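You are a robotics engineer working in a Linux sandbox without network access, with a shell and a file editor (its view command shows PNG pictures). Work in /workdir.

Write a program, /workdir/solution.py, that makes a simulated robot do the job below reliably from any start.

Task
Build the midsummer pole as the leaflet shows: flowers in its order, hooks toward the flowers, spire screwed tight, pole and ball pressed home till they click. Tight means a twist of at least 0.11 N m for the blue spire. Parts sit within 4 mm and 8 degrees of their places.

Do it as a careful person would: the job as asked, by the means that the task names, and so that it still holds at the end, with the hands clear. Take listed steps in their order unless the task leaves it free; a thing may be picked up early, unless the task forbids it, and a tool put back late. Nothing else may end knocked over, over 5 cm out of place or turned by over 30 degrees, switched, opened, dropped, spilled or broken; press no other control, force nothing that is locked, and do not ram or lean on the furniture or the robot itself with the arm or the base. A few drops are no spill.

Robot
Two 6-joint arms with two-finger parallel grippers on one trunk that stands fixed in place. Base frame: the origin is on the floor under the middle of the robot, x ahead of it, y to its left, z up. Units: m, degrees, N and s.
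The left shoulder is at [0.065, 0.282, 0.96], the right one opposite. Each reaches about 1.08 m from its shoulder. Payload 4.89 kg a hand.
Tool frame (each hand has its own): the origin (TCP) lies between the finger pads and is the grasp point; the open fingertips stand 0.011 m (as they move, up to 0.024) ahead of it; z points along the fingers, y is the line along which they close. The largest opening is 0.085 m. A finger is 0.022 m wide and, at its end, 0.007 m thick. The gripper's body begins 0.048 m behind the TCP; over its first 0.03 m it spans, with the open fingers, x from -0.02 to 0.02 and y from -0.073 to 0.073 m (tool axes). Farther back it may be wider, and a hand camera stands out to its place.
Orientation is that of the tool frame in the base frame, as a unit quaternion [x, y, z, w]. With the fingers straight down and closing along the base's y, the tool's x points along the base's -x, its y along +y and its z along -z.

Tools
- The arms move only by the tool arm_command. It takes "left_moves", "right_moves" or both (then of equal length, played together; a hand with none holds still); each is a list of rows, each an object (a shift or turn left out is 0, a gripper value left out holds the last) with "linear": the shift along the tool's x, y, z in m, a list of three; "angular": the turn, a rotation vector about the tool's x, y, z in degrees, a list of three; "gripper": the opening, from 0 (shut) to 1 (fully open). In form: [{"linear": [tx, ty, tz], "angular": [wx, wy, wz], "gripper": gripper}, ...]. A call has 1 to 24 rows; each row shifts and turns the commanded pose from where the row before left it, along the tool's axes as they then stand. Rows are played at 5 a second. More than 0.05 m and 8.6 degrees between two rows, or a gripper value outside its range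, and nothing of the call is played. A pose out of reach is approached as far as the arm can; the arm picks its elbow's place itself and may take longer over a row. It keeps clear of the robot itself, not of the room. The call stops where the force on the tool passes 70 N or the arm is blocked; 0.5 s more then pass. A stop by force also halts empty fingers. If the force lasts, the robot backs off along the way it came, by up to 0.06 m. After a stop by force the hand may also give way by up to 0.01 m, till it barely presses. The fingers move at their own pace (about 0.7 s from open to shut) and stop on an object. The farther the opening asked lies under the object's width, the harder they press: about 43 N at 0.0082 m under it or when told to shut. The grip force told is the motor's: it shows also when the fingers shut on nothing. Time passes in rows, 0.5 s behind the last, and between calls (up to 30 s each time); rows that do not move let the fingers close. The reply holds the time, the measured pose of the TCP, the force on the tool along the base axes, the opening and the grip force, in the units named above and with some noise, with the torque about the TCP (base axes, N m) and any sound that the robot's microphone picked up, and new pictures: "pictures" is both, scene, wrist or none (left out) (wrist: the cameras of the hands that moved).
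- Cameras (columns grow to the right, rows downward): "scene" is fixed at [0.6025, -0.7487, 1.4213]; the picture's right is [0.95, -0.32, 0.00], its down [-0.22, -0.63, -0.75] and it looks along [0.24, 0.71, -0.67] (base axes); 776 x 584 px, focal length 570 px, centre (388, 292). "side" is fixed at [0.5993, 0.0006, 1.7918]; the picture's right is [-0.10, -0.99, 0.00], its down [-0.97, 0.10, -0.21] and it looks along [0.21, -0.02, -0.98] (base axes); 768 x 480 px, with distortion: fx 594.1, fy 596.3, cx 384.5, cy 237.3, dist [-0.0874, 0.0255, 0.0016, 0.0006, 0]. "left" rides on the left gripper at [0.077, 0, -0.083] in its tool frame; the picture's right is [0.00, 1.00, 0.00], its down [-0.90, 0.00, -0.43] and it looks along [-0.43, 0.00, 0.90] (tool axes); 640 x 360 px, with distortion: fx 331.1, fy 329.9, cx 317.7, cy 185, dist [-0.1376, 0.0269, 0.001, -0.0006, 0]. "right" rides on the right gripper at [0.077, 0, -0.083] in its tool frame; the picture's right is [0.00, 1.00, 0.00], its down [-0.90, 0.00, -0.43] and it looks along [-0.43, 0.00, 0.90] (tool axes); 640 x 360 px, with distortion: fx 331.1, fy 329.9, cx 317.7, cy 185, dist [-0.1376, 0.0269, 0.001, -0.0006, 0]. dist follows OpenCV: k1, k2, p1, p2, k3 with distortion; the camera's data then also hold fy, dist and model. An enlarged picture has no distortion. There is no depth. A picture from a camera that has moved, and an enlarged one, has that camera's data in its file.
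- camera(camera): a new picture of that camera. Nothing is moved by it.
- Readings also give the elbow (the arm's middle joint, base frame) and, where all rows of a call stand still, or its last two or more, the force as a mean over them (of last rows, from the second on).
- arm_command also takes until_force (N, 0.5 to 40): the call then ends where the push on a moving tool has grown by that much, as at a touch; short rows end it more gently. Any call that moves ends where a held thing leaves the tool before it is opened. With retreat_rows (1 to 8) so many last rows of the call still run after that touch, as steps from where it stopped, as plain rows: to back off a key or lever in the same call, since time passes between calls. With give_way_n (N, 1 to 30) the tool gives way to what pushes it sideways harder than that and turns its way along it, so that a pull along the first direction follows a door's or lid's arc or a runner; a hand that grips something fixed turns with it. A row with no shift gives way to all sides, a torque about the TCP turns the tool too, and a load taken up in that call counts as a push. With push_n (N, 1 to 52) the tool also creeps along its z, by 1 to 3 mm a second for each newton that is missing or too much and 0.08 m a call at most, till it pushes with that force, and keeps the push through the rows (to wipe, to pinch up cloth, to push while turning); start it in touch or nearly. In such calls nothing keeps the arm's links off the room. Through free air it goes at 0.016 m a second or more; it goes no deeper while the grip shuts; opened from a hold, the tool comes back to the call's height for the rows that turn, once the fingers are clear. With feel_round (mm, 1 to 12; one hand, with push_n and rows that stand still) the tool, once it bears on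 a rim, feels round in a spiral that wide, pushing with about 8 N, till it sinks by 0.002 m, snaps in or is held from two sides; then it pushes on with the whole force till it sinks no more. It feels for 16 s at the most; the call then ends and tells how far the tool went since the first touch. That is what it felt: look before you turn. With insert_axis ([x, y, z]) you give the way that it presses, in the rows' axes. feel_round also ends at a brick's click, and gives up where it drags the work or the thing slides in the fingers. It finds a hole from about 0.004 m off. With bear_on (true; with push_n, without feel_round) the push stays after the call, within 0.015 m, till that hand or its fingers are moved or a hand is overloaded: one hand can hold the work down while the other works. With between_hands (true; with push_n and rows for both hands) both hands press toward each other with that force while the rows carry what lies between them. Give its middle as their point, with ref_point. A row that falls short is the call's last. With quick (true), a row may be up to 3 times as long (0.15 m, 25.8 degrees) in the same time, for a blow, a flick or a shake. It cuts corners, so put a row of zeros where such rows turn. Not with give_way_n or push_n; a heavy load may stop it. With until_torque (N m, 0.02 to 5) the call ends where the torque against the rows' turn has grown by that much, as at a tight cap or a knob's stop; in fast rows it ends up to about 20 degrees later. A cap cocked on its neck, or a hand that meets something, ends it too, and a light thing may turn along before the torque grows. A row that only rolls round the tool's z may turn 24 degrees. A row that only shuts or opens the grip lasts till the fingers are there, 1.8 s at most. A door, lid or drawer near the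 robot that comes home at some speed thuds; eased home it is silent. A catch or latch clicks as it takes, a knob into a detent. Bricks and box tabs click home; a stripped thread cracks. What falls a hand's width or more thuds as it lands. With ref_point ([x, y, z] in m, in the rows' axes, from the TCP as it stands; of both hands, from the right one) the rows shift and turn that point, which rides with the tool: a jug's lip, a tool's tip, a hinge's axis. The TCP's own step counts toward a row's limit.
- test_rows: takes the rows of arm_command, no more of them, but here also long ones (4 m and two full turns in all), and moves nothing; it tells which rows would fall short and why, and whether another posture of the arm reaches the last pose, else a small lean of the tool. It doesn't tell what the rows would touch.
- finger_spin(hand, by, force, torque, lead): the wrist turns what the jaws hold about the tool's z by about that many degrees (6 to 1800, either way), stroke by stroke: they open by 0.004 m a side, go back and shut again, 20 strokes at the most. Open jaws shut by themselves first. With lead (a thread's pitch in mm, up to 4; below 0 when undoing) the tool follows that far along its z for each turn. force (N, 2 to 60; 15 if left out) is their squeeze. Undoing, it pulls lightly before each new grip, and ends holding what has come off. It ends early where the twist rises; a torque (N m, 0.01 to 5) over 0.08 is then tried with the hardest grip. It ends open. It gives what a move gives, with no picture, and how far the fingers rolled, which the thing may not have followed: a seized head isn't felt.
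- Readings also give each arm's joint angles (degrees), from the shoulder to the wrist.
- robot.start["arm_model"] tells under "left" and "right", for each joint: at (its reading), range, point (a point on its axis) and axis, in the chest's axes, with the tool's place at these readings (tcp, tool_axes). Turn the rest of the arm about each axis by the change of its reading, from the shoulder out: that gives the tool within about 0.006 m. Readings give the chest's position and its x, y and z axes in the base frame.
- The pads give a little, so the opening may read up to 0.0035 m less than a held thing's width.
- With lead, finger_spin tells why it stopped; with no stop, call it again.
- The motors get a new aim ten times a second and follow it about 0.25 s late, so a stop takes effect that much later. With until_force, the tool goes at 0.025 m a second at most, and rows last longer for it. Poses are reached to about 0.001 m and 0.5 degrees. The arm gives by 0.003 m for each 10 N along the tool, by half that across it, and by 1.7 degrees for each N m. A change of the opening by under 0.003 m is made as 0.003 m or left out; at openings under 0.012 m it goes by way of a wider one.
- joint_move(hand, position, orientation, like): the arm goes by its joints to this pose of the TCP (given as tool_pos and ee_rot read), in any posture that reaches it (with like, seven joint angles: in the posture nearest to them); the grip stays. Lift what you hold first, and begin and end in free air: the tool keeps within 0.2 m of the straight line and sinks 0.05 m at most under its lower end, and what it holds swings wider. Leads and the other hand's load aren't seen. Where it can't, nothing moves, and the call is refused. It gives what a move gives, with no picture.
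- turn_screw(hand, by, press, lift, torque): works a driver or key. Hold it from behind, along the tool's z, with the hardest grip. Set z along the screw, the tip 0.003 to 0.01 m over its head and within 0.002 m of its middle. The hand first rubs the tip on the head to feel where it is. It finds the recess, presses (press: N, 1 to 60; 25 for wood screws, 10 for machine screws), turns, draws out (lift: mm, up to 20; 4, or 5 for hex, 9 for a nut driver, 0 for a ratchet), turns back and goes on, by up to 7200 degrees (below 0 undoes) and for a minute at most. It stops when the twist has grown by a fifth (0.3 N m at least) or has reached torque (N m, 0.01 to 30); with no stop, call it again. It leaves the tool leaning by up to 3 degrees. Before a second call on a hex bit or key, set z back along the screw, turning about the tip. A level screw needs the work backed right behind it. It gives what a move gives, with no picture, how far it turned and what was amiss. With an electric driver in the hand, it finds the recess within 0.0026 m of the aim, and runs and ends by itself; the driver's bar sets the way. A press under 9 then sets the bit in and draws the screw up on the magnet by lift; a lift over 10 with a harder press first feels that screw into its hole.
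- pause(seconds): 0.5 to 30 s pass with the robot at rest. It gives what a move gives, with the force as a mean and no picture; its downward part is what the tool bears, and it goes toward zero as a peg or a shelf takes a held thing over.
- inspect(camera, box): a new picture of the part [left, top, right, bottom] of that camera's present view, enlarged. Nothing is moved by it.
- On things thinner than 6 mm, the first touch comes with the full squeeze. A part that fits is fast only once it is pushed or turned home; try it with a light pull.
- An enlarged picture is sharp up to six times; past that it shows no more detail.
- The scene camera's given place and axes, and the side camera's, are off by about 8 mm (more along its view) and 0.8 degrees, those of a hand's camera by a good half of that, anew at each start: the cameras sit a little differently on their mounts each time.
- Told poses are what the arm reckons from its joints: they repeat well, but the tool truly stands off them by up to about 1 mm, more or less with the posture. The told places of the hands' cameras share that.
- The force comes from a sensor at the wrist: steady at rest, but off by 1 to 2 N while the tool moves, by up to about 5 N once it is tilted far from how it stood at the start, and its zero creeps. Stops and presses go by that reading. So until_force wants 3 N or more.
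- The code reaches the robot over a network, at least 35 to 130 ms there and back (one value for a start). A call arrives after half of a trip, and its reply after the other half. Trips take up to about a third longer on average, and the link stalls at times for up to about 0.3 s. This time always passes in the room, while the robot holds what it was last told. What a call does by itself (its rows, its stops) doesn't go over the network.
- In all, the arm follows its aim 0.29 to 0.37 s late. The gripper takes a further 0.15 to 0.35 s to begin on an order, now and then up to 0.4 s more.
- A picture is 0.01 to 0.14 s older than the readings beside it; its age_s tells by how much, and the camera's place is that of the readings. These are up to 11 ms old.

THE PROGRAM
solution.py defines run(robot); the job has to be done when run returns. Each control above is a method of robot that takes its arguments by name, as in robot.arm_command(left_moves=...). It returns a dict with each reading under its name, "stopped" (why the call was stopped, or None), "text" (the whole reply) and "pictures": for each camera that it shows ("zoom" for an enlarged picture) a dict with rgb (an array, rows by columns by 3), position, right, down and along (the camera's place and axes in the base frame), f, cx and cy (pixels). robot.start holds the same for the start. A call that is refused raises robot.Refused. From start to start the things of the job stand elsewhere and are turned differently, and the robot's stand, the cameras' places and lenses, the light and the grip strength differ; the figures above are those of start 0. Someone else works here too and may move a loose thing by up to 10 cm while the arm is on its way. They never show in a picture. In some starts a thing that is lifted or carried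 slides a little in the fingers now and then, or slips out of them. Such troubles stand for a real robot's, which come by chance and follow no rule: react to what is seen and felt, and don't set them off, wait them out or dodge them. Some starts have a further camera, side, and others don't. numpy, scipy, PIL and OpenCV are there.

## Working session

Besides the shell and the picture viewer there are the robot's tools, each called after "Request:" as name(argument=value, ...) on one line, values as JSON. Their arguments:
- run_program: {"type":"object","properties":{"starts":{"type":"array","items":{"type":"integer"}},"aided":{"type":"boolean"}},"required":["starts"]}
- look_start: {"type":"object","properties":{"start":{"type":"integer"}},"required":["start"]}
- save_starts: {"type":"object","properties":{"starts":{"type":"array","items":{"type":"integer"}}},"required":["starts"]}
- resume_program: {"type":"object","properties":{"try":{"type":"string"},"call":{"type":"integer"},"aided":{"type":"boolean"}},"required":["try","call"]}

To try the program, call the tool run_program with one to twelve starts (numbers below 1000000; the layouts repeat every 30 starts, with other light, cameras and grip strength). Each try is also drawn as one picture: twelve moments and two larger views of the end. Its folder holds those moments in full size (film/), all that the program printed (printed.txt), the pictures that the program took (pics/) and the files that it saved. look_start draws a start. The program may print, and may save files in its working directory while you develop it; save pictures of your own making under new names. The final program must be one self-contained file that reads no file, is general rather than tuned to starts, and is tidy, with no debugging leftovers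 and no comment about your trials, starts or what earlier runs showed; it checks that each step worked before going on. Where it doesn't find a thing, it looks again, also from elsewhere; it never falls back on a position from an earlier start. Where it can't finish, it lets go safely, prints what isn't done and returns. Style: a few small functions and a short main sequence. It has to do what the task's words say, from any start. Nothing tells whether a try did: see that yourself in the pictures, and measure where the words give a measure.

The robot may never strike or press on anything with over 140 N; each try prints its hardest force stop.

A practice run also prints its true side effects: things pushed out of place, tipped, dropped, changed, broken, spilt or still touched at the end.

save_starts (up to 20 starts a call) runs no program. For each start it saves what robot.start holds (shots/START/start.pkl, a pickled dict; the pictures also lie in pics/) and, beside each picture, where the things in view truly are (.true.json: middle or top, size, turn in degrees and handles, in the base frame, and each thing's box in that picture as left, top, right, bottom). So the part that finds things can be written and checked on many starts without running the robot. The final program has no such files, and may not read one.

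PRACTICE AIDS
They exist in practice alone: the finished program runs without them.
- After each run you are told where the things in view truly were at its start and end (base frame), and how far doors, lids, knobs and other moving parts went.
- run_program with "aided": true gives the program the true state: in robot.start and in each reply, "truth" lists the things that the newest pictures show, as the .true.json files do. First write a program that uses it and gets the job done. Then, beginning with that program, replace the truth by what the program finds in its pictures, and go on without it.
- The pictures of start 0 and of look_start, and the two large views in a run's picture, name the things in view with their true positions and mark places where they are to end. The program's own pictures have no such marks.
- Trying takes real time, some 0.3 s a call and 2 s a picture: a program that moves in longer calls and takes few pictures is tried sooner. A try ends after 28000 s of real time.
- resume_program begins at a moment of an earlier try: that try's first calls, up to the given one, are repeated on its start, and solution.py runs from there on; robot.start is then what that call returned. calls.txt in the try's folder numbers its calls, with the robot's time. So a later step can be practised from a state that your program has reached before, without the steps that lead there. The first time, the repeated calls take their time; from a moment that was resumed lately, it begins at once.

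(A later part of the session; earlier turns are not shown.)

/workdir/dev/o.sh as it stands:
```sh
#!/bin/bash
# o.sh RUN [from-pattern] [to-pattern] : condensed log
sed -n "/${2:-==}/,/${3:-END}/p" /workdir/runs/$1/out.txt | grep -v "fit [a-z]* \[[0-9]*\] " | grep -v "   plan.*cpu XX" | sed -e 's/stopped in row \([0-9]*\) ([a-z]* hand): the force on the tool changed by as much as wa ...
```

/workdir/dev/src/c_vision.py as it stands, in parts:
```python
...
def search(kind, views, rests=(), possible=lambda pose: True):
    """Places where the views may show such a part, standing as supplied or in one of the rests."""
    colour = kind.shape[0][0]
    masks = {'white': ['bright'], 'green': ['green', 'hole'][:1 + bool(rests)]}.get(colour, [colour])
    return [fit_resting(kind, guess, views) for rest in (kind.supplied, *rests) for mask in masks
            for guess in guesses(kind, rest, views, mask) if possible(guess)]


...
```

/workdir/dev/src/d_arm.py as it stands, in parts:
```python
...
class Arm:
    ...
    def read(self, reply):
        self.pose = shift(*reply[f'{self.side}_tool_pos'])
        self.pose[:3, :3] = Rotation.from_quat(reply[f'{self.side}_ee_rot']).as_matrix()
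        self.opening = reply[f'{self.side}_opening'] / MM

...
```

Request:
run_program(starts=[9,11,10,6,7,17])

```text
start 9: the program ran to its end; ended at 1026 s after 472 calls; force stops 0; side effects: none; picture: runs/028_start9/film.png
truly, at the start (base frame, m): pole foot middle [0.856, -0.053, 0.752], turned -95.0 degrees; long crossbar middle [0.689, -0.322, 0.747], turned -83.0 degrees; large wreath middle [0.659, 0.274, 0.771], turned -90.0 degrees; large wreath middle [0.659, 0.202, 0.771], turned -90.0 degrees; short crossbar middle [0.824, -0.285, 0.747], turned -73.0 degrees; small wreath middle [0.66, 0.13, 0.766], turned -90.0 degrees; small wreath middle [0.66, 0.058, 0.766], turned -90.0 degrees; pole sleeve middle [0.801, -0.426, 0.763], turned -94.0 degrees; white flower middle [0.892, 0.191, 0.775], turned -83.0 degrees; blue flower middle [0.938, 0.285, 0.775], turned -83.0 degrees; yellow flower middle [0.87, 0.364, 0.775], turned -83.0 degrees; pink flower middle [0.946, 0.227, 0.775], turned -83.0 degrees; red flower middle [0.885, 0.249, 0.775], turned -83.0 degrees; purple flower middle [0.877, 0.306, 0.775], turned -83.0 degrees; orange flower middle [0.931, 0.342, 0.775], turned -83.0 degrees; little birch middle [0.971, -0.254, 0.796], turned -98.0 degrees
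truly, at the end (base frame, m): pole foot middle [0.857, -0.053, 0.752], turned -95.0 degrees; long crossbar middle [0.862, -0.053, 0.915], turned -95.0 degrees; large wreath middle [0.659, 0.274, 0.771], turned -90.0 degrees; large wreath middle [0.659, 0.202, 0.771], turned -90.0 degrees; short crossbar middle [0.861, -0.053, 0.975], turned -95.0 degrees; small wreath middle [0.66, 0.13, 0.766], turned -90.0 degrees; small wreath middle [0.66, 0.058, 0.766], turned -90.0 degrees; pole sleeve middle [0.876, -0.054, 0.945], turned -67.0 degrees; white flower middle [0.892, 0.191, 0.775], turned -83.0 degrees; blue flower middle [0.938, 0.285, 0.775], turned -83.0 degrees; yellow flower middle [0.87, 0.364, 0.775], turned -83.0 degrees; pink flower middle [0.946, 0.227, 0.775], turned -83.0 degrees; red flower middle [0.885, 0.249, 0.775], turned -83.0 degrees; purple flower middle [0.877, 0.306, 0.775], turned -83.0 degrees; orange flower middle [0.931, 0.342, 0.775], turned -83.0 degrees; little birch middle [0.971, -0.254, 0.796], turned -98.0 degrees
Trouble: the spire does not get tight.
Trouble: the spire is not found.
Trouble: the spire is not found.
Trouble: the spire is not found.
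Trouble: the spire is not found.
Stopped: the spire could not be mounted. Not done: white flower, blue flower, yellow flower, pink flower, red flower, purple flower, orange flower, left birch, right birch, spire, ball, large left wreath, large right wreath, small left wreath, small right wreath

start 11: the program ran to its end; ended at 949 s after 448 calls; force stops 0; side effects: none; picture: runs/028_start11/film.png
truly, at the start (base frame, m): pole foot middle [0.844, -0.045, 0.752], turned -95.0 degrees; long crossbar middle [0.713, -0.286, 0.747], turned -85.0 degrees; large wreath middle [0.721, 0.363, 0.771], turned -96.0 degrees; large wreath middle [0.713, 0.292, 0.771], turned -96.0 degrees; short crossbar middle [0.94, -0.312, 0.747], turned -96.0 degrees; small wreath middle [0.705, 0.22, 0.766], turned -96.0 degrees; small wreath middle [0.697, 0.149, 0.766], turned -96.0 degrees; pole sleeve middle [0.799, -0.34, 0.763], turned -70.0 degrees; white flower middle [0.912, 0.167, 0.775], turned -74.0 degrees; blue flower middle [0.943, 0.266, 0.775], turned -74.0 degrees; yellow flower middle [0.864, 0.334, 0.775], turned -74.0 degrees; pink flower middle [0.959, 0.21, 0.775], turned -74.0 degrees; red flower middle [0.896, 0.222, 0.775], turned -74.0 degrees; purple flower middle [0.88, 0.278, 0.775], turned -74.0 degrees; orange flower middle [0.928, 0.322, 0.775], turned -74.0 degrees; little birch middle [1.052, -0.164, 0.796], turned -88.0 degrees
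truly, at the end (base frame, m): pole foot middle [0.846, -0.046, 0.752], turned -98.0 degrees; long crossbar middle [0.85, -0.046, 0.915], turned -99.0 degrees; large wreath middle [0.721, 0.363, 0.771], turned -96.0 degrees; large wreath middle [0.713, 0.292, 0.771], turned -96.0 degrees; short crossbar middle [0.85, -0.047, 0.975], turned -99.0 degrees; small wreath middle [0.705, 0.22, 0.766], turned -96.0 degrees; small wreath middle [0.697, 0.149, 0.766], turned -96.0 degrees; pole sleeve middle [0.864, -0.049, 0.945], turned -61.0 degrees; white flower middle [0.912, 0.167, 0.775], turned -74.0 degrees; blue flower middle [0.943, 0.266, 0.775], turned -74.0 degrees; yellow flower middle [0.864, 0.334, 0.775], turned -74.0 degrees; pink flower middle [0.959, 0.21, 0.775], turned -74.0 degrees; red flower middle [0.896, 0.222, 0.775], turned -74.0 degrees; purple flower middle [0.88, 0.278, 0.775], turned -74.0 degrees; orange flower middle [0.928, 0.322, 0.775], turned -74.0 degrees; little birch middle [1.052, -0.165, 0.796], turned -88.0 degrees
Trouble: the spire does not get tight.
Trouble: the spire is not found.
Trouble: the spire is not found.
Trouble: the spire is not found.
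Trouble: the spire is not found.
Stopped: the spire could not be mounted. Not done: white flower, blue flower, yellow flower, pink flower, red flower, purple flower, orange flower, left birch, right birch, spire, ball, large left wreath, large right wreath, small left wreath, small right wreath

start 10: the program ran to its end; ended at 957 s after 457 calls; force stops 0; side effects: none; picture: runs/028_start10/film.png
truly, at the start (base frame, m): pole foot middle [0.883, -0.071, 0.752], turned -91.0 degrees; long crossbar middle [0.723, -0.321, 0.747], turned -93.0 degrees; large wreath middle [0.74, 0.409, 0.771], turned -86.0 degrees; large wreath middle [0.745, 0.337, 0.771], turned -86.0 degrees; short crossbar middle [0.815, -0.278, 0.747], turned -91.0 degrees; small wreath middle [0.75, 0.266, 0.766], turned -86.0 degrees; small wreath middle [0.755, 0.194, 0.766], turned -86.0 degrees; pole sleeve middle [0.828, -0.401, 0.763], turned -63.0 degrees; white flower middle [0.904, 0.141, 0.775], turned -77.0 degrees; blue flower middle [0.94, 0.239, 0.775], turned -77.0 degrees; yellow flower middle [0.864, 0.311, 0.775], turned -77.0 degrees; pink flower middle [0.954, 0.183, 0.775], turned -77.0 degrees; red flower middle [0.891, 0.198, 0.775], turned -77.0 degrees; purple flower middle [0.877, 0.254, 0.775], turned -77.0 degrees; orange flower middle [0.927, 0.296, 0.775], turned -77.0 degrees; little birch middle [0.93, -0.28, 0.796], turned -70.0 degrees
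truly, at the end (base frame, m): pole foot middle [0.885, -0.069, 0.752], turned -99.0 degrees; long crossbar middle [0.889, -0.07, 0.915], turned -100.0 degrees; large wreath middle [0.74, 0.409, 0.771], turned -86.0 degrees; large wreath middle [0.745, 0.337, 0.771], turned -86.0 degrees; short crossbar middle [0.889, -0.071, 0.975], turned -100.0 degrees; small wreath middle [0.75, 0.266, 0.766], turned -86.0 degrees; small wreath middle [0.755, 0.194, 0.766], turned -86.0 degrees; pole sleeve middle [0.905, -0.073, 0.945], turned -44.0 degrees; white flower middle [0.904, 0.141, 0.775], turned -77.0 degrees; blue flower middle [0.94, 0.239, 0.775], turned -77.0 degrees; yellow flower middle [0.864, 0.311, 0.775], turned -77.0 degrees; pink flower middle [0.954, 0.183, 0.775], turned -77.0 degrees; red flower middle [0.891, 0.198, 0.775], turned -77.0 degrees; purple flower middle [0.877, 0.254, 0.775], turned -77.0 degrees; orange flower middle [0.927, 0.296, 0.775], turned -77.0 degrees; little birch middle [0.93, -0.28, 0.796], turned -70.0 degrees
Trouble: the spire does not get tight.
Trouble: the spire is not found.
Trouble: the spire is not found.
Trouble: the spire is not found.
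Trouble: the spire is not found.
Stopped: the spire could not be mounted. Not done: white flower, blue flower, yellow flower, pink flower, red flower, purple flower, orange flower, left birch, right birch, spire, ball, large left wreath, large right wreath, small left wreath, small right wreath

start 6: the program ran to its end; ended at 1131 s after 511 calls; force stops 0; side effects: none; picture: runs/028_start6/film.png
truly, at the start (base frame, m): pole foot middle [0.845, -0.072, 0.752], turned -89.0 degrees; long crossbar middle [0.698, -0.339, 0.747], turned -81.0 degrees; large wreath middle [0.667, 0.341, 0.771], turned -77.0 degrees; large wreath middle [0.683, 0.271, 0.771], turned -77.0 degrees; short crossbar middle [0.858, -0.311, 0.747], turned -85.0 degrees; small wreath middle [0.699, 0.201, 0.766], turned -77.0 degrees; small wreath middle [0.714, 0.13, 0.766], turned -77.0 degrees; pole sleeve middle [0.797, -0.435, 0.763], turned -111.0 degrees; white flower middle [0.852, 0.157, 0.775], turned -88.0 degrees; blue flower middle [0.906, 0.247, 0.775], turned -88.0 degrees; yellow flower middle [0.845, 0.331, 0.775], turned -88.0 degrees; pink flower middle [0.909, 0.189, 0.775], turned -88.0 degrees; red flower middle [0.849, 0.215, 0.775], turned -88.0 degrees; purple flower middle [0.847, 0.273, 0.775], turned -88.0 degrees; orange flower middle [0.904, 0.305, 0.775], turned -88.0 degrees; little birch middle [0.952, -0.302, 0.796], turned -87.0 degrees
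truly, at the end (base frame, m): pole foot middle [0.847, -0.07, 0.752], turned -91.0 degrees; long crossbar middle [0.852, -0.07, 0.915], turned -92.0 degrees; large wreath middle [0.667, 0.341, 0.771], turned -77.0 degrees; large wreath middle [0.683, 0.271, 0.771], turned -77.0 degrees; short crossbar middle [0.852, -0.07, 0.975], turned -92.0 degrees; small wreath middle [0.699, 0.201, 0.766], turned -77.0 degrees; small wreath middle [0.714, 0.13, 0.766], turned -77.0 degrees; pole sleeve middle [0.866, -0.071, 0.945], turned -84.0 degrees; white flower middle [0.852, 0.157, 0.775], turned -88.0 degrees; blue flower middle [0.906, 0.247, 0.775], turned -88.0 degrees; yellow flower middle [0.845, 0.331, 0.775], turned -88.0 degrees; pink flower middle [0.909, 0.189, 0.775], turned -88.0 degrees; red flower middle [0.849, 0.215, 0.775], turned -88.0 degrees; purple flower middle [0.847, 0.273, 0.775], turned -88.0 degrees; orange flower middle [0.904, 0.305, 0.775], turned -88.0 degrees; little birch middle [0.952, -0.302, 0.796], turned -87.0 degrees
Trouble: the spire does not get tight.
Trouble: the spire is not found.
Trouble: the spire is not found.
Trouble: the spire is not found.
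Trouble: the spire is not found.
Stopped: the spire could not be mounted. Not done: white flower, blue flower, yellow flower, pink flower, red flower, purple flower, orange flower, left birch, right birch, spire, ball, large left wreath, large right wreath, small left wreath, small right wreath

start 7: the program ran to its end; ended at 1010 s after 451 calls; force stops 0; side effects: none; picture: runs/028_start7/film.png
truly, at the start (base frame, m): pole foot middle [0.866, -0.047, 0.752], turned -75.0 degrees; long crossbar middle [0.738, -0.378, 0.747], turned -84.0 degrees; large wreath middle [0.717, 0.362, 0.771], turned -83.0 degrees; large wreath middle [0.726, 0.29, 0.771], turned -83.0 degrees; short crossbar middle [0.832, -0.31, 0.747], turned -102.0 degrees; small wreath middle [0.734, 0.219, 0.766], turned -83.0 degrees; small wreath middle [0.743, 0.148, 0.766], turned -83.0 degrees; pole sleeve middle [0.832, -0.426, 0.763], turned -128.0 degrees; white flower middle [0.832, 0.21, 0.775], turned -106.0 degrees; blue flower middle [0.912, 0.278, 0.775], turned -106.0 degrees; yellow flower middle [0.879, 0.378, 0.775], turned -106.0 degrees; pink flower middle [0.896, 0.222, 0.775], turned -106.0 degrees; red flower middle [0.848, 0.266, 0.775], turned -106.0 degrees; purple flower middle [0.863, 0.322, 0.775], turned -106.0 degrees; orange flower middle [0.927, 0.334, 0.775], turned -106.0 degrees; little birch middle [0.983, -0.283, 0.796], turned -91.0 degrees
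truly, at the end (base frame, m): pole foot middle [0.877, -0.034, 0.752], turned -88.0 degrees; long crossbar middle [0.882, -0.034, 0.915], turned -89.0 degrees; large wreath middle [0.717, 0.362, 0.771], turned -83.0 degrees; large wreath middle [0.726, 0.29, 0.771], turned -83.0 degrees; short crossbar middle [0.882, -0.034, 0.975], turned -88.0 degrees; small wreath middle [0.734, 0.219, 0.766], turned -83.0 degrees; small wreath middle [0.743, 0.148, 0.766], turned -83.0 degrees; pole sleeve middle [0.897, -0.034, 0.945], turned -114.0 degrees; white flower middle [0.832, 0.21, 0.775], turned -106.0 degrees; blue flower middle [0.912, 0.278, 0.775], turned -106.0 degrees; yellow flower middle [0.879, 0.378, 0.775], turned -106.0 degrees; pink flower middle [0.896, 0.222, 0.775], turned -106.0 degrees; red flower middle [0.848, 0.266, 0.775], turned -106.0 degrees; purple flower middle [0.863, 0.322, 0.775], turned -106.0 degrees; orange flower middle [0.927, 0.334, 0.775], turned -106.0 degrees; little birch middle [0.984, -0.283, 0.796], turned -91.0 degrees
Trouble: the pole is not where it was.
Trouble: the spire does not get tight.
Trouble: the spire is not found.
Trouble: the spire is not found.
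Trouble: the spire is not found.
Trouble: the spire is not found.
Stopped: the spire could not be mounted. Not done: white flower, blue flower, yellow flower, pink flower, red flower, purple flower, orange flower, left birch, right birch, spire, ball, large left wreath, large right wreath, small left wreath, small right wreath

start 17: the program ran to its end; ended at 698 s after 341 calls; force stops 0; side effects: none; picture: runs/028_start17/film.png
truly, at the start (base frame, m): pole foot middle [0.887, -0.06, 0.752], turned -87.0 degrees; long crossbar middle [0.722, -0.327, 0.747], turned -72.0 degrees; large wreath middle [0.774, 0.373, 0.771], turned -87.0 degrees; large wreath middle [0.778, 0.301, 0.771], turned -87.0 degrees; short crossbar middle [0.835, -0.317, 0.747], turned -93.0 degrees; small wreath middle [0.781, 0.229, 0.766], turned -87.0 degrees; small wreath middle [0.784, 0.157, 0.766], turned -87.0 degrees; pole sleeve middle [0.827, -0.41, 0.763], turned -76.0 degrees; white flower middle [0.877, 0.14, 0.775], turned -95.0 degrees; blue flower middle [0.942, 0.221, 0.775], turned -95.0 degrees; yellow flower middle [0.892, 0.313, 0.775], turned -95.0 degrees; pink flower middle [0.937, 0.164, 0.775], turned -95.0 degrees; red flower middle [0.882, 0.197, 0.775], turned -95.0 degrees; purple flower middle [0.887, 0.255, 0.775], turned -95.0 degrees; orange flower middle [0.947, 0.279, 0.775], turned -95.0 degrees; little birch middle [0.969, -0.277, 0.796], turned -100.0 degrees
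truly, at the end (base frame, m): pole foot middle [0.891, -0.052, 0.752], turned -96.0 degrees; long crossbar middle [0.896, -0.053, 0.915], turned -98.0 degrees; large wreath middle [0.899, 0.04, 0.899], turned -97.0 degrees; large wreath middle [0.778, 0.301, 0.771], turned -87.0 degrees; short crossbar middle [0.897, -0.052, 0.975], turned -99.0 degrees; small wreath middle [0.781, 0.229, 0.766], turned -87.0 degrees; small wreath middle [0.784, 0.157, 0.766], turned -87.0 degrees; pole sleeve middle [0.911, -0.054, 0.945], turned -61.0 degrees; white flower middle [0.877, 0.14, 0.775], turned -95.0 degrees; blue flower middle [0.942, 0.221, 0.775], turned -95.0 degrees; yellow flower middle [0.892, 0.313, 0.775], turned -95.0 degrees; pink flower middle [0.937, 0.164, 0.775], turned -95.0 degrees; red flower middle [0.882, 0.197, 0.775], turned -95.0 degrees; purple flower middle [0.887, 0.255, 0.775], turned -95.0 degrees; orange flower middle [0.947, 0.279, 0.775], turned -95.0 degrees; little birch middle [0.969, -0.277, 0.796], turned -100.0 degrees
Trouble: the long bar is not where it was.
```

```bash
cd /workdir; cat > dev/ends.py <<'E'
import sys,glob,re
for d in sorted(glob.glob(f'/workdir/runs/{sys.argv[1]}_start*'),key=lambda d:int(d.split('start')[1])):
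    L=open(d+'/out.txt').read().split('\n'); o=[]
    for i,l in enumerate(L):
        if ' screw<' in l and 'n=23' in l:
            t=[float(x.split()[1]) for x in L[i:i+7] if x.startswith('  twist')]
            o.append((re.search(r'row (\d+)',l)[1]+':' if 'stopped' in l else '')+('%.0f'%(100*(t[1]-t[0])) if len(t)>1 else '?'))
    print(d.split('/')[-1],len(o),' '.join(o))
E
python dev/ends.py 028; dev/o.sh 028_start9 "== spire" "mishap" | grep -n "screw\|twist" | sed -n '125,160p' | cut -c1-150
```

```text
028_start6 30 -4 -7 2 -2 -2 1 -3 2 -5 23:-0 -1 -1 -5 -1 1 17:8 10:4 11:10 11:11 10:10 3:8 3:9 11:7 9:9 11:8 8:9 10:9 10:9 8:8 11:12
028_start7 30 3 -4 23:1 -2 1 -1 -4 3 -3 9 -6 2 -6 6 -1 17:3 12:8 5:6 15:12 5:5 4:3 3:9 3:7 3:8 3:9 3:7 3:5 3:2 2:9 3:7
028_start9 30 23:3 23:-2 -4 -1 23:-1 4 23:-0 5 23:-2 -4 -5 1 23:2 23:-0 23:2 18:6 8:8 3:0 3:-1 3:8 3:1 3:2 3:2 3:7 2:8 3:6 3:10 3:11 3:8 3:15
028_start10 30 7 -3 5 -5 -1 -3 2 -2 -0 -2 -4 4 -2 5 -6 22:7 13:12 4:2 3:8 3:3 3:10 3:8 3:2 3:6 3:6 2:7 3:5 3:8 2:5 2:4
028_start11 30 -6 -1 -3 -1 -1 -4 2 -8 -2 3 -2 1 -6 -6 -1 17:12 3:7 3:9 13:12 4:8 3:10 3:7 3:5 3:5 3:7 3:6 3:7 3:5 3:3 3:5
028_start17 29 20:-6 22:1 5 17:-2 21:4 21:9 20:0 16:1 17:1 20:5 16:2 22:4 23:-4 20:-4 22:4 16:6 18:-2 15:-1 21:1 22:-3 19:-4 13:5 16:3 8:3 9:6 9:8 10:11 10:9 10:19
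143: 209 t=498.7 r set_fingers<screw n=1 p=[ 873.2 -59.7 1013.3] F=[ 1.6 -0.8 1.3] T=[0.04, 0.29, 0.15] o=28.1
144: 210 t=503.9 r screw<mount n=23 p=[ 870. -55.3 1013.2] F=[-0.6 -1.2 3.1] T=[0.12, 0.13, -0.04] o=28.1 STOP18: the torque grew by the amount asked
145: 211 t=505.1 r twist<_tw n=0 p=[ 870.1 -55.5 1013.2] F=[-0.4 -1.2 2.9] T=[0.17, 0.18, 0.06] o=28.1
146: twist 0.068 o=28
147: 212 t=506.4 r set_fingers<screw n=1 p=[ 870.1 -55.5 1013.3] F=[-0.5 -1.5 2.8] T=[0.18, 0.15, 0.11] o=36.7
148: 213 t=507.6 r twist<_tw n=0 p=[ 870.1 -55.4 1013.2] F=[-0.5 -1.5 2.8] T=[0.19, 0.17, 0.12] o=36.7
149: twist 0.130 o=37
150: 214 t=510.6 r screw<mount n=11 p=[ 873.1 -60. 1013.2] F=[ 2.3 -1.1 0.6] T=[0.12, 0.32, 0.17] o=36.7
151: 215 t=512.1 r set_fingers<screw n=1 p=[ 872.9 -59.8 1013.4] F=[ 1.1 -0.5 0.9] T=[0.07, 0.3, 0.17] o=27.7
152: 216 t=515.5 r screw<mount n=23 p=[ 872.1 -59. 1013.6] F=[ 1.3 -1.1 1.3] T=[0.09, 0.28, 0.02] o=27.7 STOP8: the torque grew by the amount asked
153: 217 t=516.6 r twist<_tw n=0 p=[ 872.1 -59.1 1013.6] F=[ 1.2 -0.8 1.3] T=[0.11, 0.28, 0.07] o=27.7
154: twist 0.080 o=28
155: 218 t=518.0 r set_fingers<screw n=1 p=[ 872.1 -59.1 1013.6] F=[ 1.5 -1.5 1.3] T=[0.14, 0.27, 0.16] o=36.7
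156: 219 t=519.1 r twist<_tw n=0 p=[ 872.1 -59.1 1013.6] F=[ 1.7 -1.1 1.4] T=[0.08, 0.29, 0.15] o=36.7
157: twist 0.164 o=37
158: 220 t=520.5 r screw<mount n=3 p=[ 872.8 -59.4 1013.6] F=[ 2.1 -1.1 0.9] T=[0.09, 0.29, 0.16] o=36.7
159: 221 t=521.8 r set_fingers<screw n=1 p=[ 872.9 -59.5 1013.6] F=[ 2.2 -1.6 1.4] T=[0.1, 0.37, 0.19] o=27.7
160: 222 t=523.0 r screw<mount n=23 p=[ 873. -59.6 1013.6] F=[ 2. -0.6 1.1] T=[0.09, 0.26, 0.09] o=27.7 STOP3: the torque grew by the amount asked
161: 223 t=524.1 r twist<_tw n=0 p=[ 873.1 -59.7 1013.6] F=[ 2.1 -0.2 0.9] T=[0.11, 0.33, 0.17] o=27.7
162: twist 0.182 o=28
163: 224 t=525.5 r set_fingers<screw n=1 p=[ 873.1 -59.7 1013.7] F=[ 2.3 -0.8 1. ] T=[0.06, 0.34, 0.16] o=37.1
164: 225 t=526.6 r twist<_tw n=0 p=[ 873.1 -59.6 1013.6] F=[ 2.3 -1. 0.9] T=[0.09, 0.33, 0.17] o=37.1
165: twist 0.186 o=37
166: 226 t=528.0 r screw<mount n=3 p=[ 873.1 -59.7 1013.7] F=[ 2.3 -1.2 0.6] T=[0.14, 0.32, 0.18] o=37.1
167: 227 t=529.6 r set_fingers<screw n=1 p=[ 873.1 -59.7 1013.7] F=[ 2.3 -0.8 0.5] T=[0.19, 0.33, 0.2] o=27.7
168: 228 t=530.6 r screw<mount n=23 p=[ 873. -59.6 1013.8] F=[ 2.1 -0.7 1.6] T=[0.07, 0.32, 0.04] o=27.7 STOP3: the torque grew by the amount asked
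169: 229 t=531.8 r twist<_tw n=0 p=[ 873. -59.6 1013.8] F=[ 2.6 -1. 1.2] T=[0.06, 0.19, 0.17] o=27.7
170: twist 0.188 o=28
171: 230 t=533.1 r set_fingers<screw n=1 p=[ 873. -59.6 1013.8] F=[ 2.1 -1.1 1.3] T=[0.08, 0.31, 0.17] o=36.7
172: 231 t=534.3 r twist<_tw n=0 p=[ 873. -59.6 1013.8] F=[ 2. -1.3 1.3] T=[0.09, 0.31, 0.16] o=36.7
173: twist 0.176 o=37
174: 232 t=535.6 r screw<mount n=3 p=[ 873. -59.6 1013.8] F=[ 2.2 -0.9 1.4] T=[0.05, 0.33, 0.16] o=36.7
175: 233 t=537.2 r set_fingers<screw n=1 p=[ 873. -59.7 1013. ] F=[ 1.9 -1.3 1.2] T=[0.08, 0.36, 0.19] o=27.7
176: 234 t=538.3 r screw<mount n=23 p=[ 873. -59.6 1013. ] F=[ 2.3 -1.3 0.8] T=[0.05, 0.24, 0.04] o=27.7 STOP3: the torque grew by the amount asked
177: 235 t=539.4 r twist<_tw n=0 p=[ 873. -59.6 1013. ] F=[ 2.4 -1.1 0.8] T=[0.08, 0.18, 0.09] o=27.7
178: twist 0.107 o=28
```

```bash
cd /workdir; cat > dev/ends.py <<'E'
import sys,glob,re,numpy as np
def T(l): return float(re.search(r'T=\[(.*?)\]',l)[1].split(',')[2]) if 'T=[' in l else float(re.search(r'Tz=(\S+)',l)[1])
for d in sorted(glob.glob(f'/workdir/runs/{sys.argv[1]}_start*'),key=lambda d:int(d.split('start')[1])):
    L=[l for l in open(d+'/out.txt') if ' t=' in l and ' p=[' in l]; o=[]
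    for i,l in enumerate(L):
        if ' screw<' in l and ('n=23' in l or (sys.argv[1]<'027' and 'n=16' in l and 'o=2' in l)):
            free=[T(x) for x in L[i+1:i+4] if 'o=3' in x and ('set_fingers' in x or 'twist' in x)]
            o.append((re.search(r'row (\d+)',l)[1]+':' if 'stopped' in l else '')+('%.0f'%(100*(np.mean(free)-T(l))) if free else '?'))
    if o: print(d.split('/')[-1],len(o),' '.join(o))
E
python dev/ends.py 028; python dev/ends.py 027; python dev/ends.py 026;  dev/o.sh 028_start17 "== pole" "== ball" | grep "reg\|measure\|mishap" | tail -4; dev/o.sh 028_start17 "== spire" "== ball" | grep "screw" | sed -n '2,14p' | cut -c1-130
```

```text
028_start6 30 -3 -6 -0 -1 -1 2 -2 -1 -3 23:2 -2 -1 -3 0 3 17:16 10:18 11:17 11:19 10:16 3:19 3:19 11:18 9:20 11:22 8:17 10:17 10:18 8:18 11:18
028_start7 30 1 -6 23:3 -2 -4 1 -4 -1 0 1 -6 1 -5 3 -1 17:10 12:16 5:12 15:20 5:7 4:8 3:12 3:15 3:15 3:12 3:14 3:10 3:15 2:15 3:15
028_start9 30 23:4 23:4 -5 -3 23:-1 -1 23:1 0 23:2 1 -2 1 23:2 23:4 23:5 18:16 8:14 3:8 3:12 3:13 3:7 3:5 3:6 3:13 2:22 3:9 3:23 3:26 3:14 3:25
028_start10 30 -2 -3 0 -5 -4 -2 0 -2 -1 -4 -5 2 -3 2 -4 22:13 13:24 4:14 3:15 3:11 3:15 3:9 3:10 3:12 3:8 2:11 3:10 3:9 2:7 2:8
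028_start11 30 -8 1 -5 -4 -6 -1 2 -10 -2 2 -5 -4 -7 -8 -2 17:16 3:14 3:21 13:22 4:14 3:14 3:14 3:12 3:10 3:8 3:9 3:8 3:10 3:6 3:10
028_start17 29 20:2 22:1 3 17:3 21:3 21:6 20:1 16:-3 17:1 20:4 16:4 22:5 23:-11 20:-1 22:6 16:3 18:-2 15:-1 21:4 22:-3 19:2 13:8 16:16 8:19 9:17 9:17 10:23 10:17 10:26
027_start0 17 -5 0 -5 -2 -2 1 -5 -6 -5 -1 -1 18:3 -1 -3 -4 23:12 8:20
027_start1 4 1 -1 -5 5:6
027_start2 17 1 -1 -1 -2 -2 -3 -3 -2 -2 -8 -5 -2 -1 -5 -3 15:17 13:25
027_start4 17 -8 -4 -9 -5 -4 -5 2 -8 -2 1 -7 -6 -6 -5 -8 -28 8:23
027_start5 17 -6 -5 -8 1 -6 -4 1 -5 -2 -4 1 -2 -8 -1 -2 15:13 9:11
027_start9 18 1 23:4 23:2 1 23:1 22:4 -4 -3 -5 -2 -7 -1 21:4 0 -2 23:4 17:15 7:20
027_start11 2 -11 3:6
026_start3 17 -4 5 1 16:0 16:2 3 -4 -3 1 -6 1 -6 -8 -4 -10 16:11 3:14
026_start6 17 2 0 -2 -2 -3 -2 -5 -2 1 1 -3 -1 1 1 -1 12:18 7:18
026_start7 17 0 -5 -3 -1 -4 14:3 16:-2 -4 -3 -4 0 14:2 -2 -3 -3 14:6 8:10
026_start8 17 -1 -1 -5 3 3 2 -2 -2 1 -2 -2 8 -6 -4 -11 10:11 6:13
026_start10 17 -6 -13 -7 -4 -5 -2 -8 -6 -6 -2 3 -5 -5 -9 -2 -6 5:7
026_start12 17 -1 2 -2 3 -5 3 0 -3 2 -2 -3 1 -1 -1 -1 12:10 4:16
026_start13 17 2 2 0 -1 0 -6 -3 0 -2 -2 -3 1 -8 0 -2 15:15 3:23
026_start14 17 -7 -2 -6 -5 -5 -2 -4 -2 -4 0 -1 -3 -4 -4 0 14:8 5:14
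026_start15 17 0 -2 -3 0 3 0 2 -7 -6 -2 -6 -11 -1 -5 3 16:27 3:34
026_start16 17 -3 -3 -2 -2 1 -3 -4 -4 -1 2 -3 -2 -4 -5 -3 13:17 4:12
026_start17 21 0 9 14:1 12:5 14:-3 15:6 16:-2 13:5 16:-1 14:2 14:6 13:8 16:-8 14:-5 14:0 16:3 13:-8 11:0 14:5 12:11 3:10
026_start19 17 -5 -5 -4 -1 0 -5 -4 2 1 0 0 2 -5 -3 -1 13:16 4:23
 reg [103, 104] [ 0.2 0. -0. ] [ 0. 0. -0.] 0.54 [ 58 195] drift [0.4 0.7]
 measure vs seat [0.1 0.2 0.1] [0.1 0.2 0.7] | vs guess [0.1 0.2 0.1] [0.1 0.2 0.7] free 0.77 [166 194]
 reg [115, 116] [ 0.1 -0.1 -0. ] [ 0. -0. -0.] 0.81 [296 157] drift [1. 0.4]
 measure vs seat [ 0.7 0.5 34. ] [-0.3 1.3 -0.5] | vs guess [0.5 1.1 0.5] [-0.4 1.3 -0. ] held 0.66 [66 59]
 120 t=253.2 r set_fingers<screw n=1 p=[ 900.2 -62.1 1015.7] F=[ 0.3 -1.9 2.2] T=[0.14, 0.19, 0.14] o=37.2
 121 t=255.7 r screw<mount n=9 p=[ 901.9 -63.8 1012.9] F=[ 1.1 -0.4 0.9] T=[-0.04, 0.18, 0.05] o=37.2
 122 t=257.0 r set_fingers<screw n=1 p=[ 902.4 -64.3 1013.1] F=[ 3.2 -2. 1.7] T=[-0.08, 0.16, 0.07] o=27.5
 123 t=262.4 r screw<mount n=23 p=[ 899.6 -59.1 1013.1] F=[ 1.5 -4.2 2.8] T=[0.21, 0.19, 0.13] o=27.5 STOP20: the torque grew by t
 125 t=264.7 r set_fingers<screw n=1 p=[ 899.7 -59.2 1013.1] F=[ 0.1 -2.3 2.7] T=[0.23, 0.23, 0.17] o=36.3
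 127 t=268.9 r screw<mount n=12 p=[ 902.2 -63.8 1013.3] F=[ 1.8 -0.6 1.2] T=[0.0, 0.29, 0.11] o=36.3
 128 t=270.1 r set_fingers<screw n=1 p=[ 902.6 -64.4 1013.1] F=[ 3.5 -1.6 1.6] T=[-0.04, 0.26, 0.06] o=27.5
 129 t=276.4 r screw<mount n=23 p=[ 899.4 -57.3 1013.4] F=[ 0.8 -4. 3.1] T=[0.31, 0.07, 0.2] o=27.5 STOP22: the torque grew by the
 131 t=278.7 r set_fingers<screw n=1 p=[ 899.5 -57.3 1013.3] F=[-0.9 -2.5 2.8] T=[0.28, 0.11, 0.2] o=37.2
 133 t=283.3 r screw<mount n=14 p=[ 901.6 -63.9 1013.3] F=[ 1.3 -0.3 1.4] T=[-0.07, 0.21, 0.07] o=37.2
 134 t=284.7 r set_fingers<screw n=1 p=[ 902. -64.3 1013.6] F=[ 3.9 -1.8 1.6] T=[-0.05, 0.23, 0.09] o=27.5
 135 t=290.8 r screw<mount n=23 p=[ 899.6 -56.7 1013.1] F=[ 1. -1.3 2.6] T=[0.26, 0.13, 0.22] o=27.5
 137 t=293.1 r set_fingers<screw n=1 p=[ 899.6 -56.8 1013.2] F=[-0.2 -3. 2.2] T=[0.35, 0.13, 0.24] o=36.7
```

```bash
cd /workdir; for s in 6 9 11 7; do echo start $s; grep -A1 "set_fingers<screw.*o=2" runs/028_start$s/out.txt | grep -v "^--" | sed -e 's/.*o=\([0-9.]*\) stopped in row \([0-9]*\).*/\1@\2;/' -e 's/.*set_fingers.*o=\([0-9.]*\)/\1>/' -e 's/.*o=\([0-9.]*\).*/\1;/' | tr -d '\n'; echo; done
```

```text
start 6
27.6>27.6;28.1>28.1;27.2>27.6;27.6>27.6;27.6>27.6;27.6>27.6;28.1>28.1;27.6>27.6;28.1>28.1;27.6>27.6@23;28.1>28.1;27.6>27.6;27.6>27.6;27.6>27.6;27.6>27.6;28.1>27.6@17;27.6>27.6@10;28.1>27.6@11;28.1>27.6@11;28.1>27.6@10;28.1>28.1@3;28.1>28.1@3;28.1>27.6@11;27.6>27.6@9;28.1>27.6@11;28.1>27.2@8;28.1>27.6@10;28.1>27.6@10;27.6>27.6@8;27.6>27.6@11;
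start 9
28.1>28.1@23;27.3>26.9@23;28.1>28.1;26.9>26.9;27.7>27.7@23;27.3>27.3;27.3>27.3@23;27.7>27.7;27.7>27.7@23;28.1>27.7;26.9>26.9;28.1>28.1;27.7>27.7@23;27.7>27.7@23;27.3>26.9@23;28.1>28.1@18;27.7>27.7@8;27.7>27.7@3;27.7>27.7@3;27.7>27.7@3;27.3>26.9@3;26.9>26.9@3;26.9>26.9@3;26.9>26.9@3;26.9>26.9@2;26.9>26.9@3;26.9>26.9@3;26.9>26.9@3;26.9>26.9@3;26.9>26.9@3;
start 11
27.5>27.5;28.1>27.5;27.2>27.2;27.2>27.2;27.5>27.5;27.5>27.5;28.1>28.1;27.5>27.5;28.1>28.1;27.5>27.5;27.5>27.5;27.5>27.5;27.5>27.5;28.1>28.1;27.5>27.5;28.1>28.1@17;28.1>28.1@3;28.1>28.1@3;28.1>27.5@13;28.1>28.1@4;28.1>28.1@3;27.5>27.5@3;27.5>27.5@3;27.5>27.5@3;27.5>27.5@3;27.5>27.5@3;27.5>27.5@3;27.5>27.5@3;27.5>27.5@3;27.5>27.5@3;
start 7
27.6>27.6;27.6>27.6;27.6>27.6@23;27.6>27.6;27.6>27.3;27.6>27.6;28.1>28.1;27.6>27.6;28.1>28.1;27.6>27.6;27.6>27.6;27.3>27.6;27.3>27.3;27.6>27.6;27.6>27.6;28.1>28.1@17;28.1>27.6@12;28.1>28.1@5;28.1>27.6@15;27.3>27.3@5;27.6>27.6@4;27.6>27.6@3;27.6>27.6@3;27.6>27.6@3;27.6>27.6@3;27.6>27.6@3;27.6>27.6@3;27.6>27.6@3;27.6>27.6@2;27.6>27.6@3;
```

```bash
cd /workdir; dev/o.sh 028_start7 "== pole" "== sleeve" | grep -v "travel<look\|stock\|travel<watch\|travel<approach" | cut -c1-165 | head -48; dev/o.sh 028_start17 "== large left" "END" | grep "reg\|rest\|mishap"; dev/o.sh 027_start4 "== spire" "== ball" | grep screw | tail -8 | cut -c1-130;  dev/o.sh 027_start1 "== spire" "== ball" | grep "screw\|lower\|measure" | cut -c1-130
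```

```text
== pole after call 26 t=45.2
 plan right c1 w24/38 11/46 > 0/46 cpu 0.1
 rest [28, 30, 32] [ 1.3 0.6 -0. ] [-0. 0. 62.8] 0.79 [109 117 179]
 plan right c1 w24/38 -1/46 > 15/46 cpu 0.0
 33 t=78.7 r grasp<fetch n=4 p=[ 927.1 -437.6 879.3] F=[-2.5 -2.2 -0.1] T=[0.22, -0.26, 0.24] o=38.5
 34 t=82.0 r grasp<fetch n=3 p=[ 969.5 -438.3 837.6] F=[-2.3 -2.5 -0.2] T=[0.24, -0.25, 0.28] o=38.5
 35 t=83.6 r set_fingers<grasp n=1 p=[ 969.5 -438.4 837.7] F=[-2. -2.1 -0.4] T=[0.22, -0.27, 0.25] o=23.9
 36 t=85.1 r withdraw<fetch n=4 p=[ 969.9 -438.4 883.1] F=[-2.7 -2.1 -0.6] T=[0.19, -0.24, 0.22] o=23.9
 37 t=90.6 r travel<align n=23 p=[873.7 -44.6 875.5] F=[-2.5 -2.2 -0.1] T=[0.18, -0.18, 0.16] o=23.9
 reg [39, 40] [-0.1 0.3 0. ] [-0. -0. -0.] 0.95 [125 220] drift [0.6 0.7]
 measure vs seat [-0.2 -0.8 39.2] [-0.2 -0.7 1.4] | vs guess [ 0.6 -0.1 1.4] [ 0. -0.2 1.1] held 0.79 [105 81]
 41 t=96.2 r lower<mount n=3 p=[874.5 -43.2 857.1] F=[-2.1 -2. -0.3] T=[0.18, -0.15, 0.17] o=23.9
 42 t=100.1 r lower<mount n=16 p=[874.4 -43.8 838.8] F=[-2.4 -3.1 4.6] T=[0.19, -0.27, 0.23] o=23.9
 43 t=103.6 r click<mount n=16 p=[874.5 -44.2 837. ] F=[-1.8 -2.5 0.4] T=[0.29, -0.38, 0.18] o=23.9 heard: snap FSTOP14
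 44 t=104.9 r set_fingers<let_go n=1 p=[874.3 -43.2 836.4] F=[-2.6 -2. -0.1] T=[0.2, -0.26, 0.16] o=33.5
 45 t=106.5 r let_go<mount n=4 p=[832.6 -54.2 878.6] F=[-2.2 -1.7 -0.8] T=[0.19, -0.28, 0.12] o=33.5
== long bar after call 45 t=106.5
 plan left c18 w22/36 -84/45^ > -75/45^ cpu 0.1
 rest [49] [ 0.7 -0.7 0. ] [-0. -0. -0.1] 0.90 [227]
 plan left c18 w22/36 -84/45^ > -75/45^ cpu 0.1
 50 t=122.0 l grasp<fetch n=3 p=[ 745. -289.6 807.6] F=[-1.3 2.8 -1.1] T=[-0.44, -0.17, 0.12] o=35.9
 51 t=125.3 l grasp<fetch n=4 p=[ 748.4 -331.9 765.5] F=[-1.2 2.8 -0.9] T=[-0.4, -0.15, 0.12] o=35.9
 52 t=126.7 l set_fingers<grasp n=1 p=[ 748.5 -331.8 765.6] F=[-1.3 2.9 -1. ] T=[-0.43, -0.15, 0.11] o=22.1
 53 t=128.2 l withdraw<fetch n=4 p=[ 748.7 -331.7 810.6] F=[-0.4 2.5 -1.8] T=[-0.4, -0.08, 0.01] o=22.1
 54 t=133.6 l travel<align n=23 p=[ 838. -5.6 1037.4] F=[-0.9 2.4 -2.2] T=[-0.43, -0.17, 0.05] o=22.1
 reg [56, 57] [-0.7 -0.2 0. ] [ 0. -0. -0.] 0.58 [16 94] drift [0.2 0.3]
 measure vs seat [-34.3 -7.9 104.2] [-0.9 1.7 0.5] | vs guess [-0.2 0.4 0. ] [-0.8 1.5 0.3] held 0.75 [136 176]
 58 t=139.5 l lower<mount n=4 p=[ 872. 1.6 1022.6] F=[-1.3 2.8 -2.1] T=[-0.46, -0.21, 0.06] o=22.1
 59 t=145.1 l lower<mount n=24 p=[873. 2.3 959.7] F=[-0.7 3.2 -1.5] T=[-0.44, -0.13, -0.01] o=22.1
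 60 t=147.0 l lower<mount n=6 p=[873.3 2.3 933.2] F=[-1. 2. 2.1] T=[-0.51, -0.14, 0.01] o=22.1
 61 t=148.4 l set_fingers<let_go n=1 p=[873.2 2.3 930.6] F=[-0.6 2.3 -1.6] T=[-0.42, -0.13, 0.0] o=32.0
 62 t=149.7 l let_go<mount n=3 p=[861.1 42.9 972.8] F=[-0.3 2.3 -1.8] T=[-0.41, -0.11, -0.03] o=32.0
 reg [63, 64] [ 0.6 0.3 -0. ] [-0. -0. -0.] 0.58 [ 55 125] drift [0.1 0.1]
 measure vs seat [ 1. -0.3 0.6] [-0.1 0.6 0.3] | vs guess [ 1. -0.3 0.6] [-0.1 0.6 0.3] free 0.72 [180 184]
== sleeve after call 64 t=149.7
 rest [319] [-0.5 0.4 0. ] [-0. 0. -0.8] 0.88 [242]
 reg [326, 327] [ 3.2 -1.4 -0. ] [ 0. 0. -5.5] 0.30 [61 31] drift [1. 0.4]
 rest [328, 329] [ 0. -0.2 0. ] [ 0. 0. -10.] 0.73 [202 147]
! mishap: the long bar is not where it was
 reg [332, 333] [ 0.8 -0.7 -0. ] [ 0. 0. -1.3] 0.61 [100 91] drift [0.4 0.2]
 reg [338, 339] [0. 0. 0.] [0. 0. 0.] 0.61 [115 89] drift [0.3 0.4]
 407 t=906.5 r set_fingers<screw n=1 p=[ 869.5 -46.9 1010. ] F=[0. 1. 0.3] Tz=-0.08 o=37.2
 408 t=910.4 r screw<mount n=16 p=[ 873.7 -54.4 1011.3] F=[2.1 1. 1.6] Tz=0.08 o=37.2
 409 t=911.8 r set_fingers<screw n=1 p=[ 874.3 -55.2 1011.6] F=[ 4. -0.9 2.3] Tz=0.08 o=27.7
 410 t=918.3 r screw<mount n=23 p=[ 870. -46.9 1010.9] F=[2.7 3.6 2.1] Tz=0.16 o=28.1
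 411 t=919.7 r set_fingers<screw n=1 p=[ 869.3 -47.4 1011.1] F=[0. 1.5 0.3] Tz=-0.12 o=36.9
 412 t=923.6 r screw<mount n=16 p=[ 873.4 -55.1 1010.1] F=[2.2 0.2 1.9] Tz=0.13 o=36.9
 413 t=925.2 r set_fingers<screw n=1 p=[ 874.2 -55.8 1010.5] F=[ 4.4 -1.3 1.7] Tz=0.07 o=27.4
 414 t=927.8 r screw<mount n=23 p=[ 871.1 -55.2 1010. ] F=[0.5 0.6 1.5] Tz=-0.17 o=27.4 STOP8: the torque grew by the amount asked
 measure vs seat [ 2.5 1.9 34.4] [ 0.2 -0.4 -0.2] | vs guess [2.3 1. 0.5] [ 0.5 -0.2 -0. ] held 0.60 [45 57]
 327 t=724.9 r lower<mount n=3 p=[ 884.2 -57.4 1025.2] F=[-0.4 0.3 -2.4] Tz=-0.06 o=27.6
 328 t=728.0 r lower<mount n=12 p=[ 884.5 -57. 1013.1] F=[-2.2 -0.5 -0.9] Tz=-0.07 o=27.6 FSTOP12
 329 t=731.4 l travel<screw n=13 p=[ 579.3 359.4 1059.8] F=[ 1. -0.4 0.5] Tz=0.02 o=35.5
 330 t=732.8 r set_fingers<screw n=1 p=[ 884.7 -55.8 1012.4] F=[-0.5 0. -2.4] Tz=-0.06 o=36.7
 331 t=734.1 r screw<mount n=3 p=[ 885.2 -56.8 1011.7] F=[-0.6 0.1 -2.6] Tz=-0.08 o=36.7
 332 t=735.7 r set_fingers<screw n=1 p=[ 885.5 -56.3 1010.7] F=[-2. 1.1 -2.3] Tz=-0.06 o=27.6
 333 t=742.7 r screw<mount n=23 p=[ 883.4 -49.3 1010.9] F=[1.9 0. 0.8] Tz=0.05 o=27.6
 334 t=743.9 r set_fingers<screw n=1 p=[ 883.2 -49.5 1010.9] F=[-0.6 -0.2 -0.3] Tz=0.06 o=36.5
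 335 t=747.9 r screw<mount n=16 p=[ 886.1 -56.8 1010.7] F=[-0.4 0.4 -2.4] Tz=-0.08 o=36.5
 336 t=749.2 r set_fingers<screw n=1 p=[ 886.6 -57.3 1011. ] F=[ 1.4 -1.7 -2.4] Tz=-0.09 o=27.6
 337 t=756.3 r screw<mount n=23 p=[ 882.8 -48.4 1011.2] F=[ 1.1 -1.7 0.6] Tz=0.09 o=27.6
 338 t=757.5 r set_fingers<screw n=1 p=[ 881.9 -47.9 1010.9] F=[-0.7 -0.3 -0.1] Tz=0.08 o=36.7
 339 t=761.5 r screw<mount n=16 p=[ 886.2 -55.8 1010.6] F=[-0.7 0.2 -2.5] Tz=-0.08 o=36.7
 340 t=762.9 r set_fingers<screw n=1 p=[ 886.8 -56.7 1011.1] F=[ 1.3 -1.4 -1.8] Tz=-0.11 o=28.1
 341 t=771.8 r screw<mount n=23 p=[ 882.5 -48.6 1011. ] F=[1.7 0.5 1.1] Tz=0.09 o=28.1
 342 t=773.2 r set_fingers<screw n=1 p=[ 882.1 -48.8 1010.2] F=[-0.7 0. -0.3] Tz=0.04 o=36.7
 343 t=777.2 r screw<mount n=16 p=[ 885.9 -56. 1010.7] F=[-0.8 0.2 -2.5] Tz=-0.08 o=36.7
 344 t=778.7 r set_fingers<screw n=1 p=[ 886.3 -56.5 1010.9] F=[ 1. -1.2 -2.3] Tz=-0.13 o=27.1
 345 t=781.0 r screw<mount n=23 p=[ 886.4 -56.4 1010.7] F=[ 1.4 -0.2 -2.3] Tz=-0.11 o=27.1 STOP5: the torque grew by the amount as
```

```bash
cd /workdir; dev/o.sh 028_start7 "== sleeve" "== spire" | grep -v "travel<look\|stock\|travel<watch\|travel<approach" | sed -e 's/T=\[.*\] o/o/' | cut -c1-150 | grep -B12 -A8 "mishap" | head -40
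```

```text
 94 t=237.2 r set_fingers<let_go n=1 p=[ 800.9 -353.5 763.6] F=[-1.2 0.1 0.7] o=32.0
 95 t=238.7 r let_go<put_down n=4 p=[ 801. -402.4 797.8] F=[-1.5 0.4 0.2] o=32.0
 plan left c26 w22/36 -90/55^ > -75/55^ cpu 0.1
 rest [100] [ 0.4 -1.9 0. ] [-0. -0. -0.5] 0.86 [205]
 plan right c35 w22/36 90/55^ > 90/55^ stopover [ 800. -320. 740.] up1.0 yaw -0 cpu 0.1
 101 t=257.8 l grasp<fetch n=3 p=[ 801.7 -239.7 797.4] F=[-0.7 3.4 -1.1] o=35.9
 102 t=261.1 l grasp<fetch n=3 p=[ 799.8 -287.9 763.6] F=[-0.3 3.4 -1.5] o=35.9
 103 t=262.4 l set_fingers<grasp n=1 p=[ 799.9 -287.9 763.7] F=[-0.3 3.4 -1.2] o=22.1
 104 t=264.0 l withdraw<fetch n=4 p=[ 800. -288.3 808.9] F=[-0.7 3.2 -2. ] o=22.1
 105 t=269.0 l travel<align n=21 p=[ 842.6 -17.8 1037.8] F=[-1. 3.4 -1.3] o=22.1
 reg [107, 108] [ 2.8 3. -0. ] [0. 0. 0.] 0.17 [33 34] drift [0.1 0.1]
 rest [109, 110] [5.2 3.7 0. ] [-0. -0. -0.4] 0.15 [15 52]
! mishap: the pole is not where it was
 111 t=274.4 l withdraw n=4 p=[ 842.6 -17.8 1082.4] F=[-0.6 3.7 -2.3] o=22.1
 112 t=275.9 l travel<align n=4 p=[ 860.5 -5.9 1037.7] F=[-0.6 3.3 -1.6] o=22.1
 reg [113, 114] [-3.1 0.4 0. ] [ 0. 0. -0.] 0.38 [ 28 111] drift [0.2 0.2]
 measure vs seat [-31.7 -6.1 46. ] [-0.4 0.8 0.4] | vs guess [-0.4 -0. -0.2] [-0.3 0.7 0.4] held 0.71 [155 127]
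 115 t=278.8 l lower<mount n=3 p=[ 891.3 0.7 1021.2] F=[-1. 3. -1.7] o=22.1
 116 t=282.9 l lower<mount n=18 p=[ 893.1 -0. 1001.5] F=[ 0.8 2.6 -0.3] o=22.1 FSTOP17
 117 t=287.2 l lower<mount n=3 p=[894.3 0.1 991. ] F=[-0.1 2.9 -0.2] o=22.1 went: [0.0015, 0.0001, -0.0101] STOP3: it sank and bears again, or is held
 118 t=288.3 l set_fingers<let_go n=1 p=[894.3 0.1 990.9] F=[-0.8 3.3 -1.4] o=32.0
```

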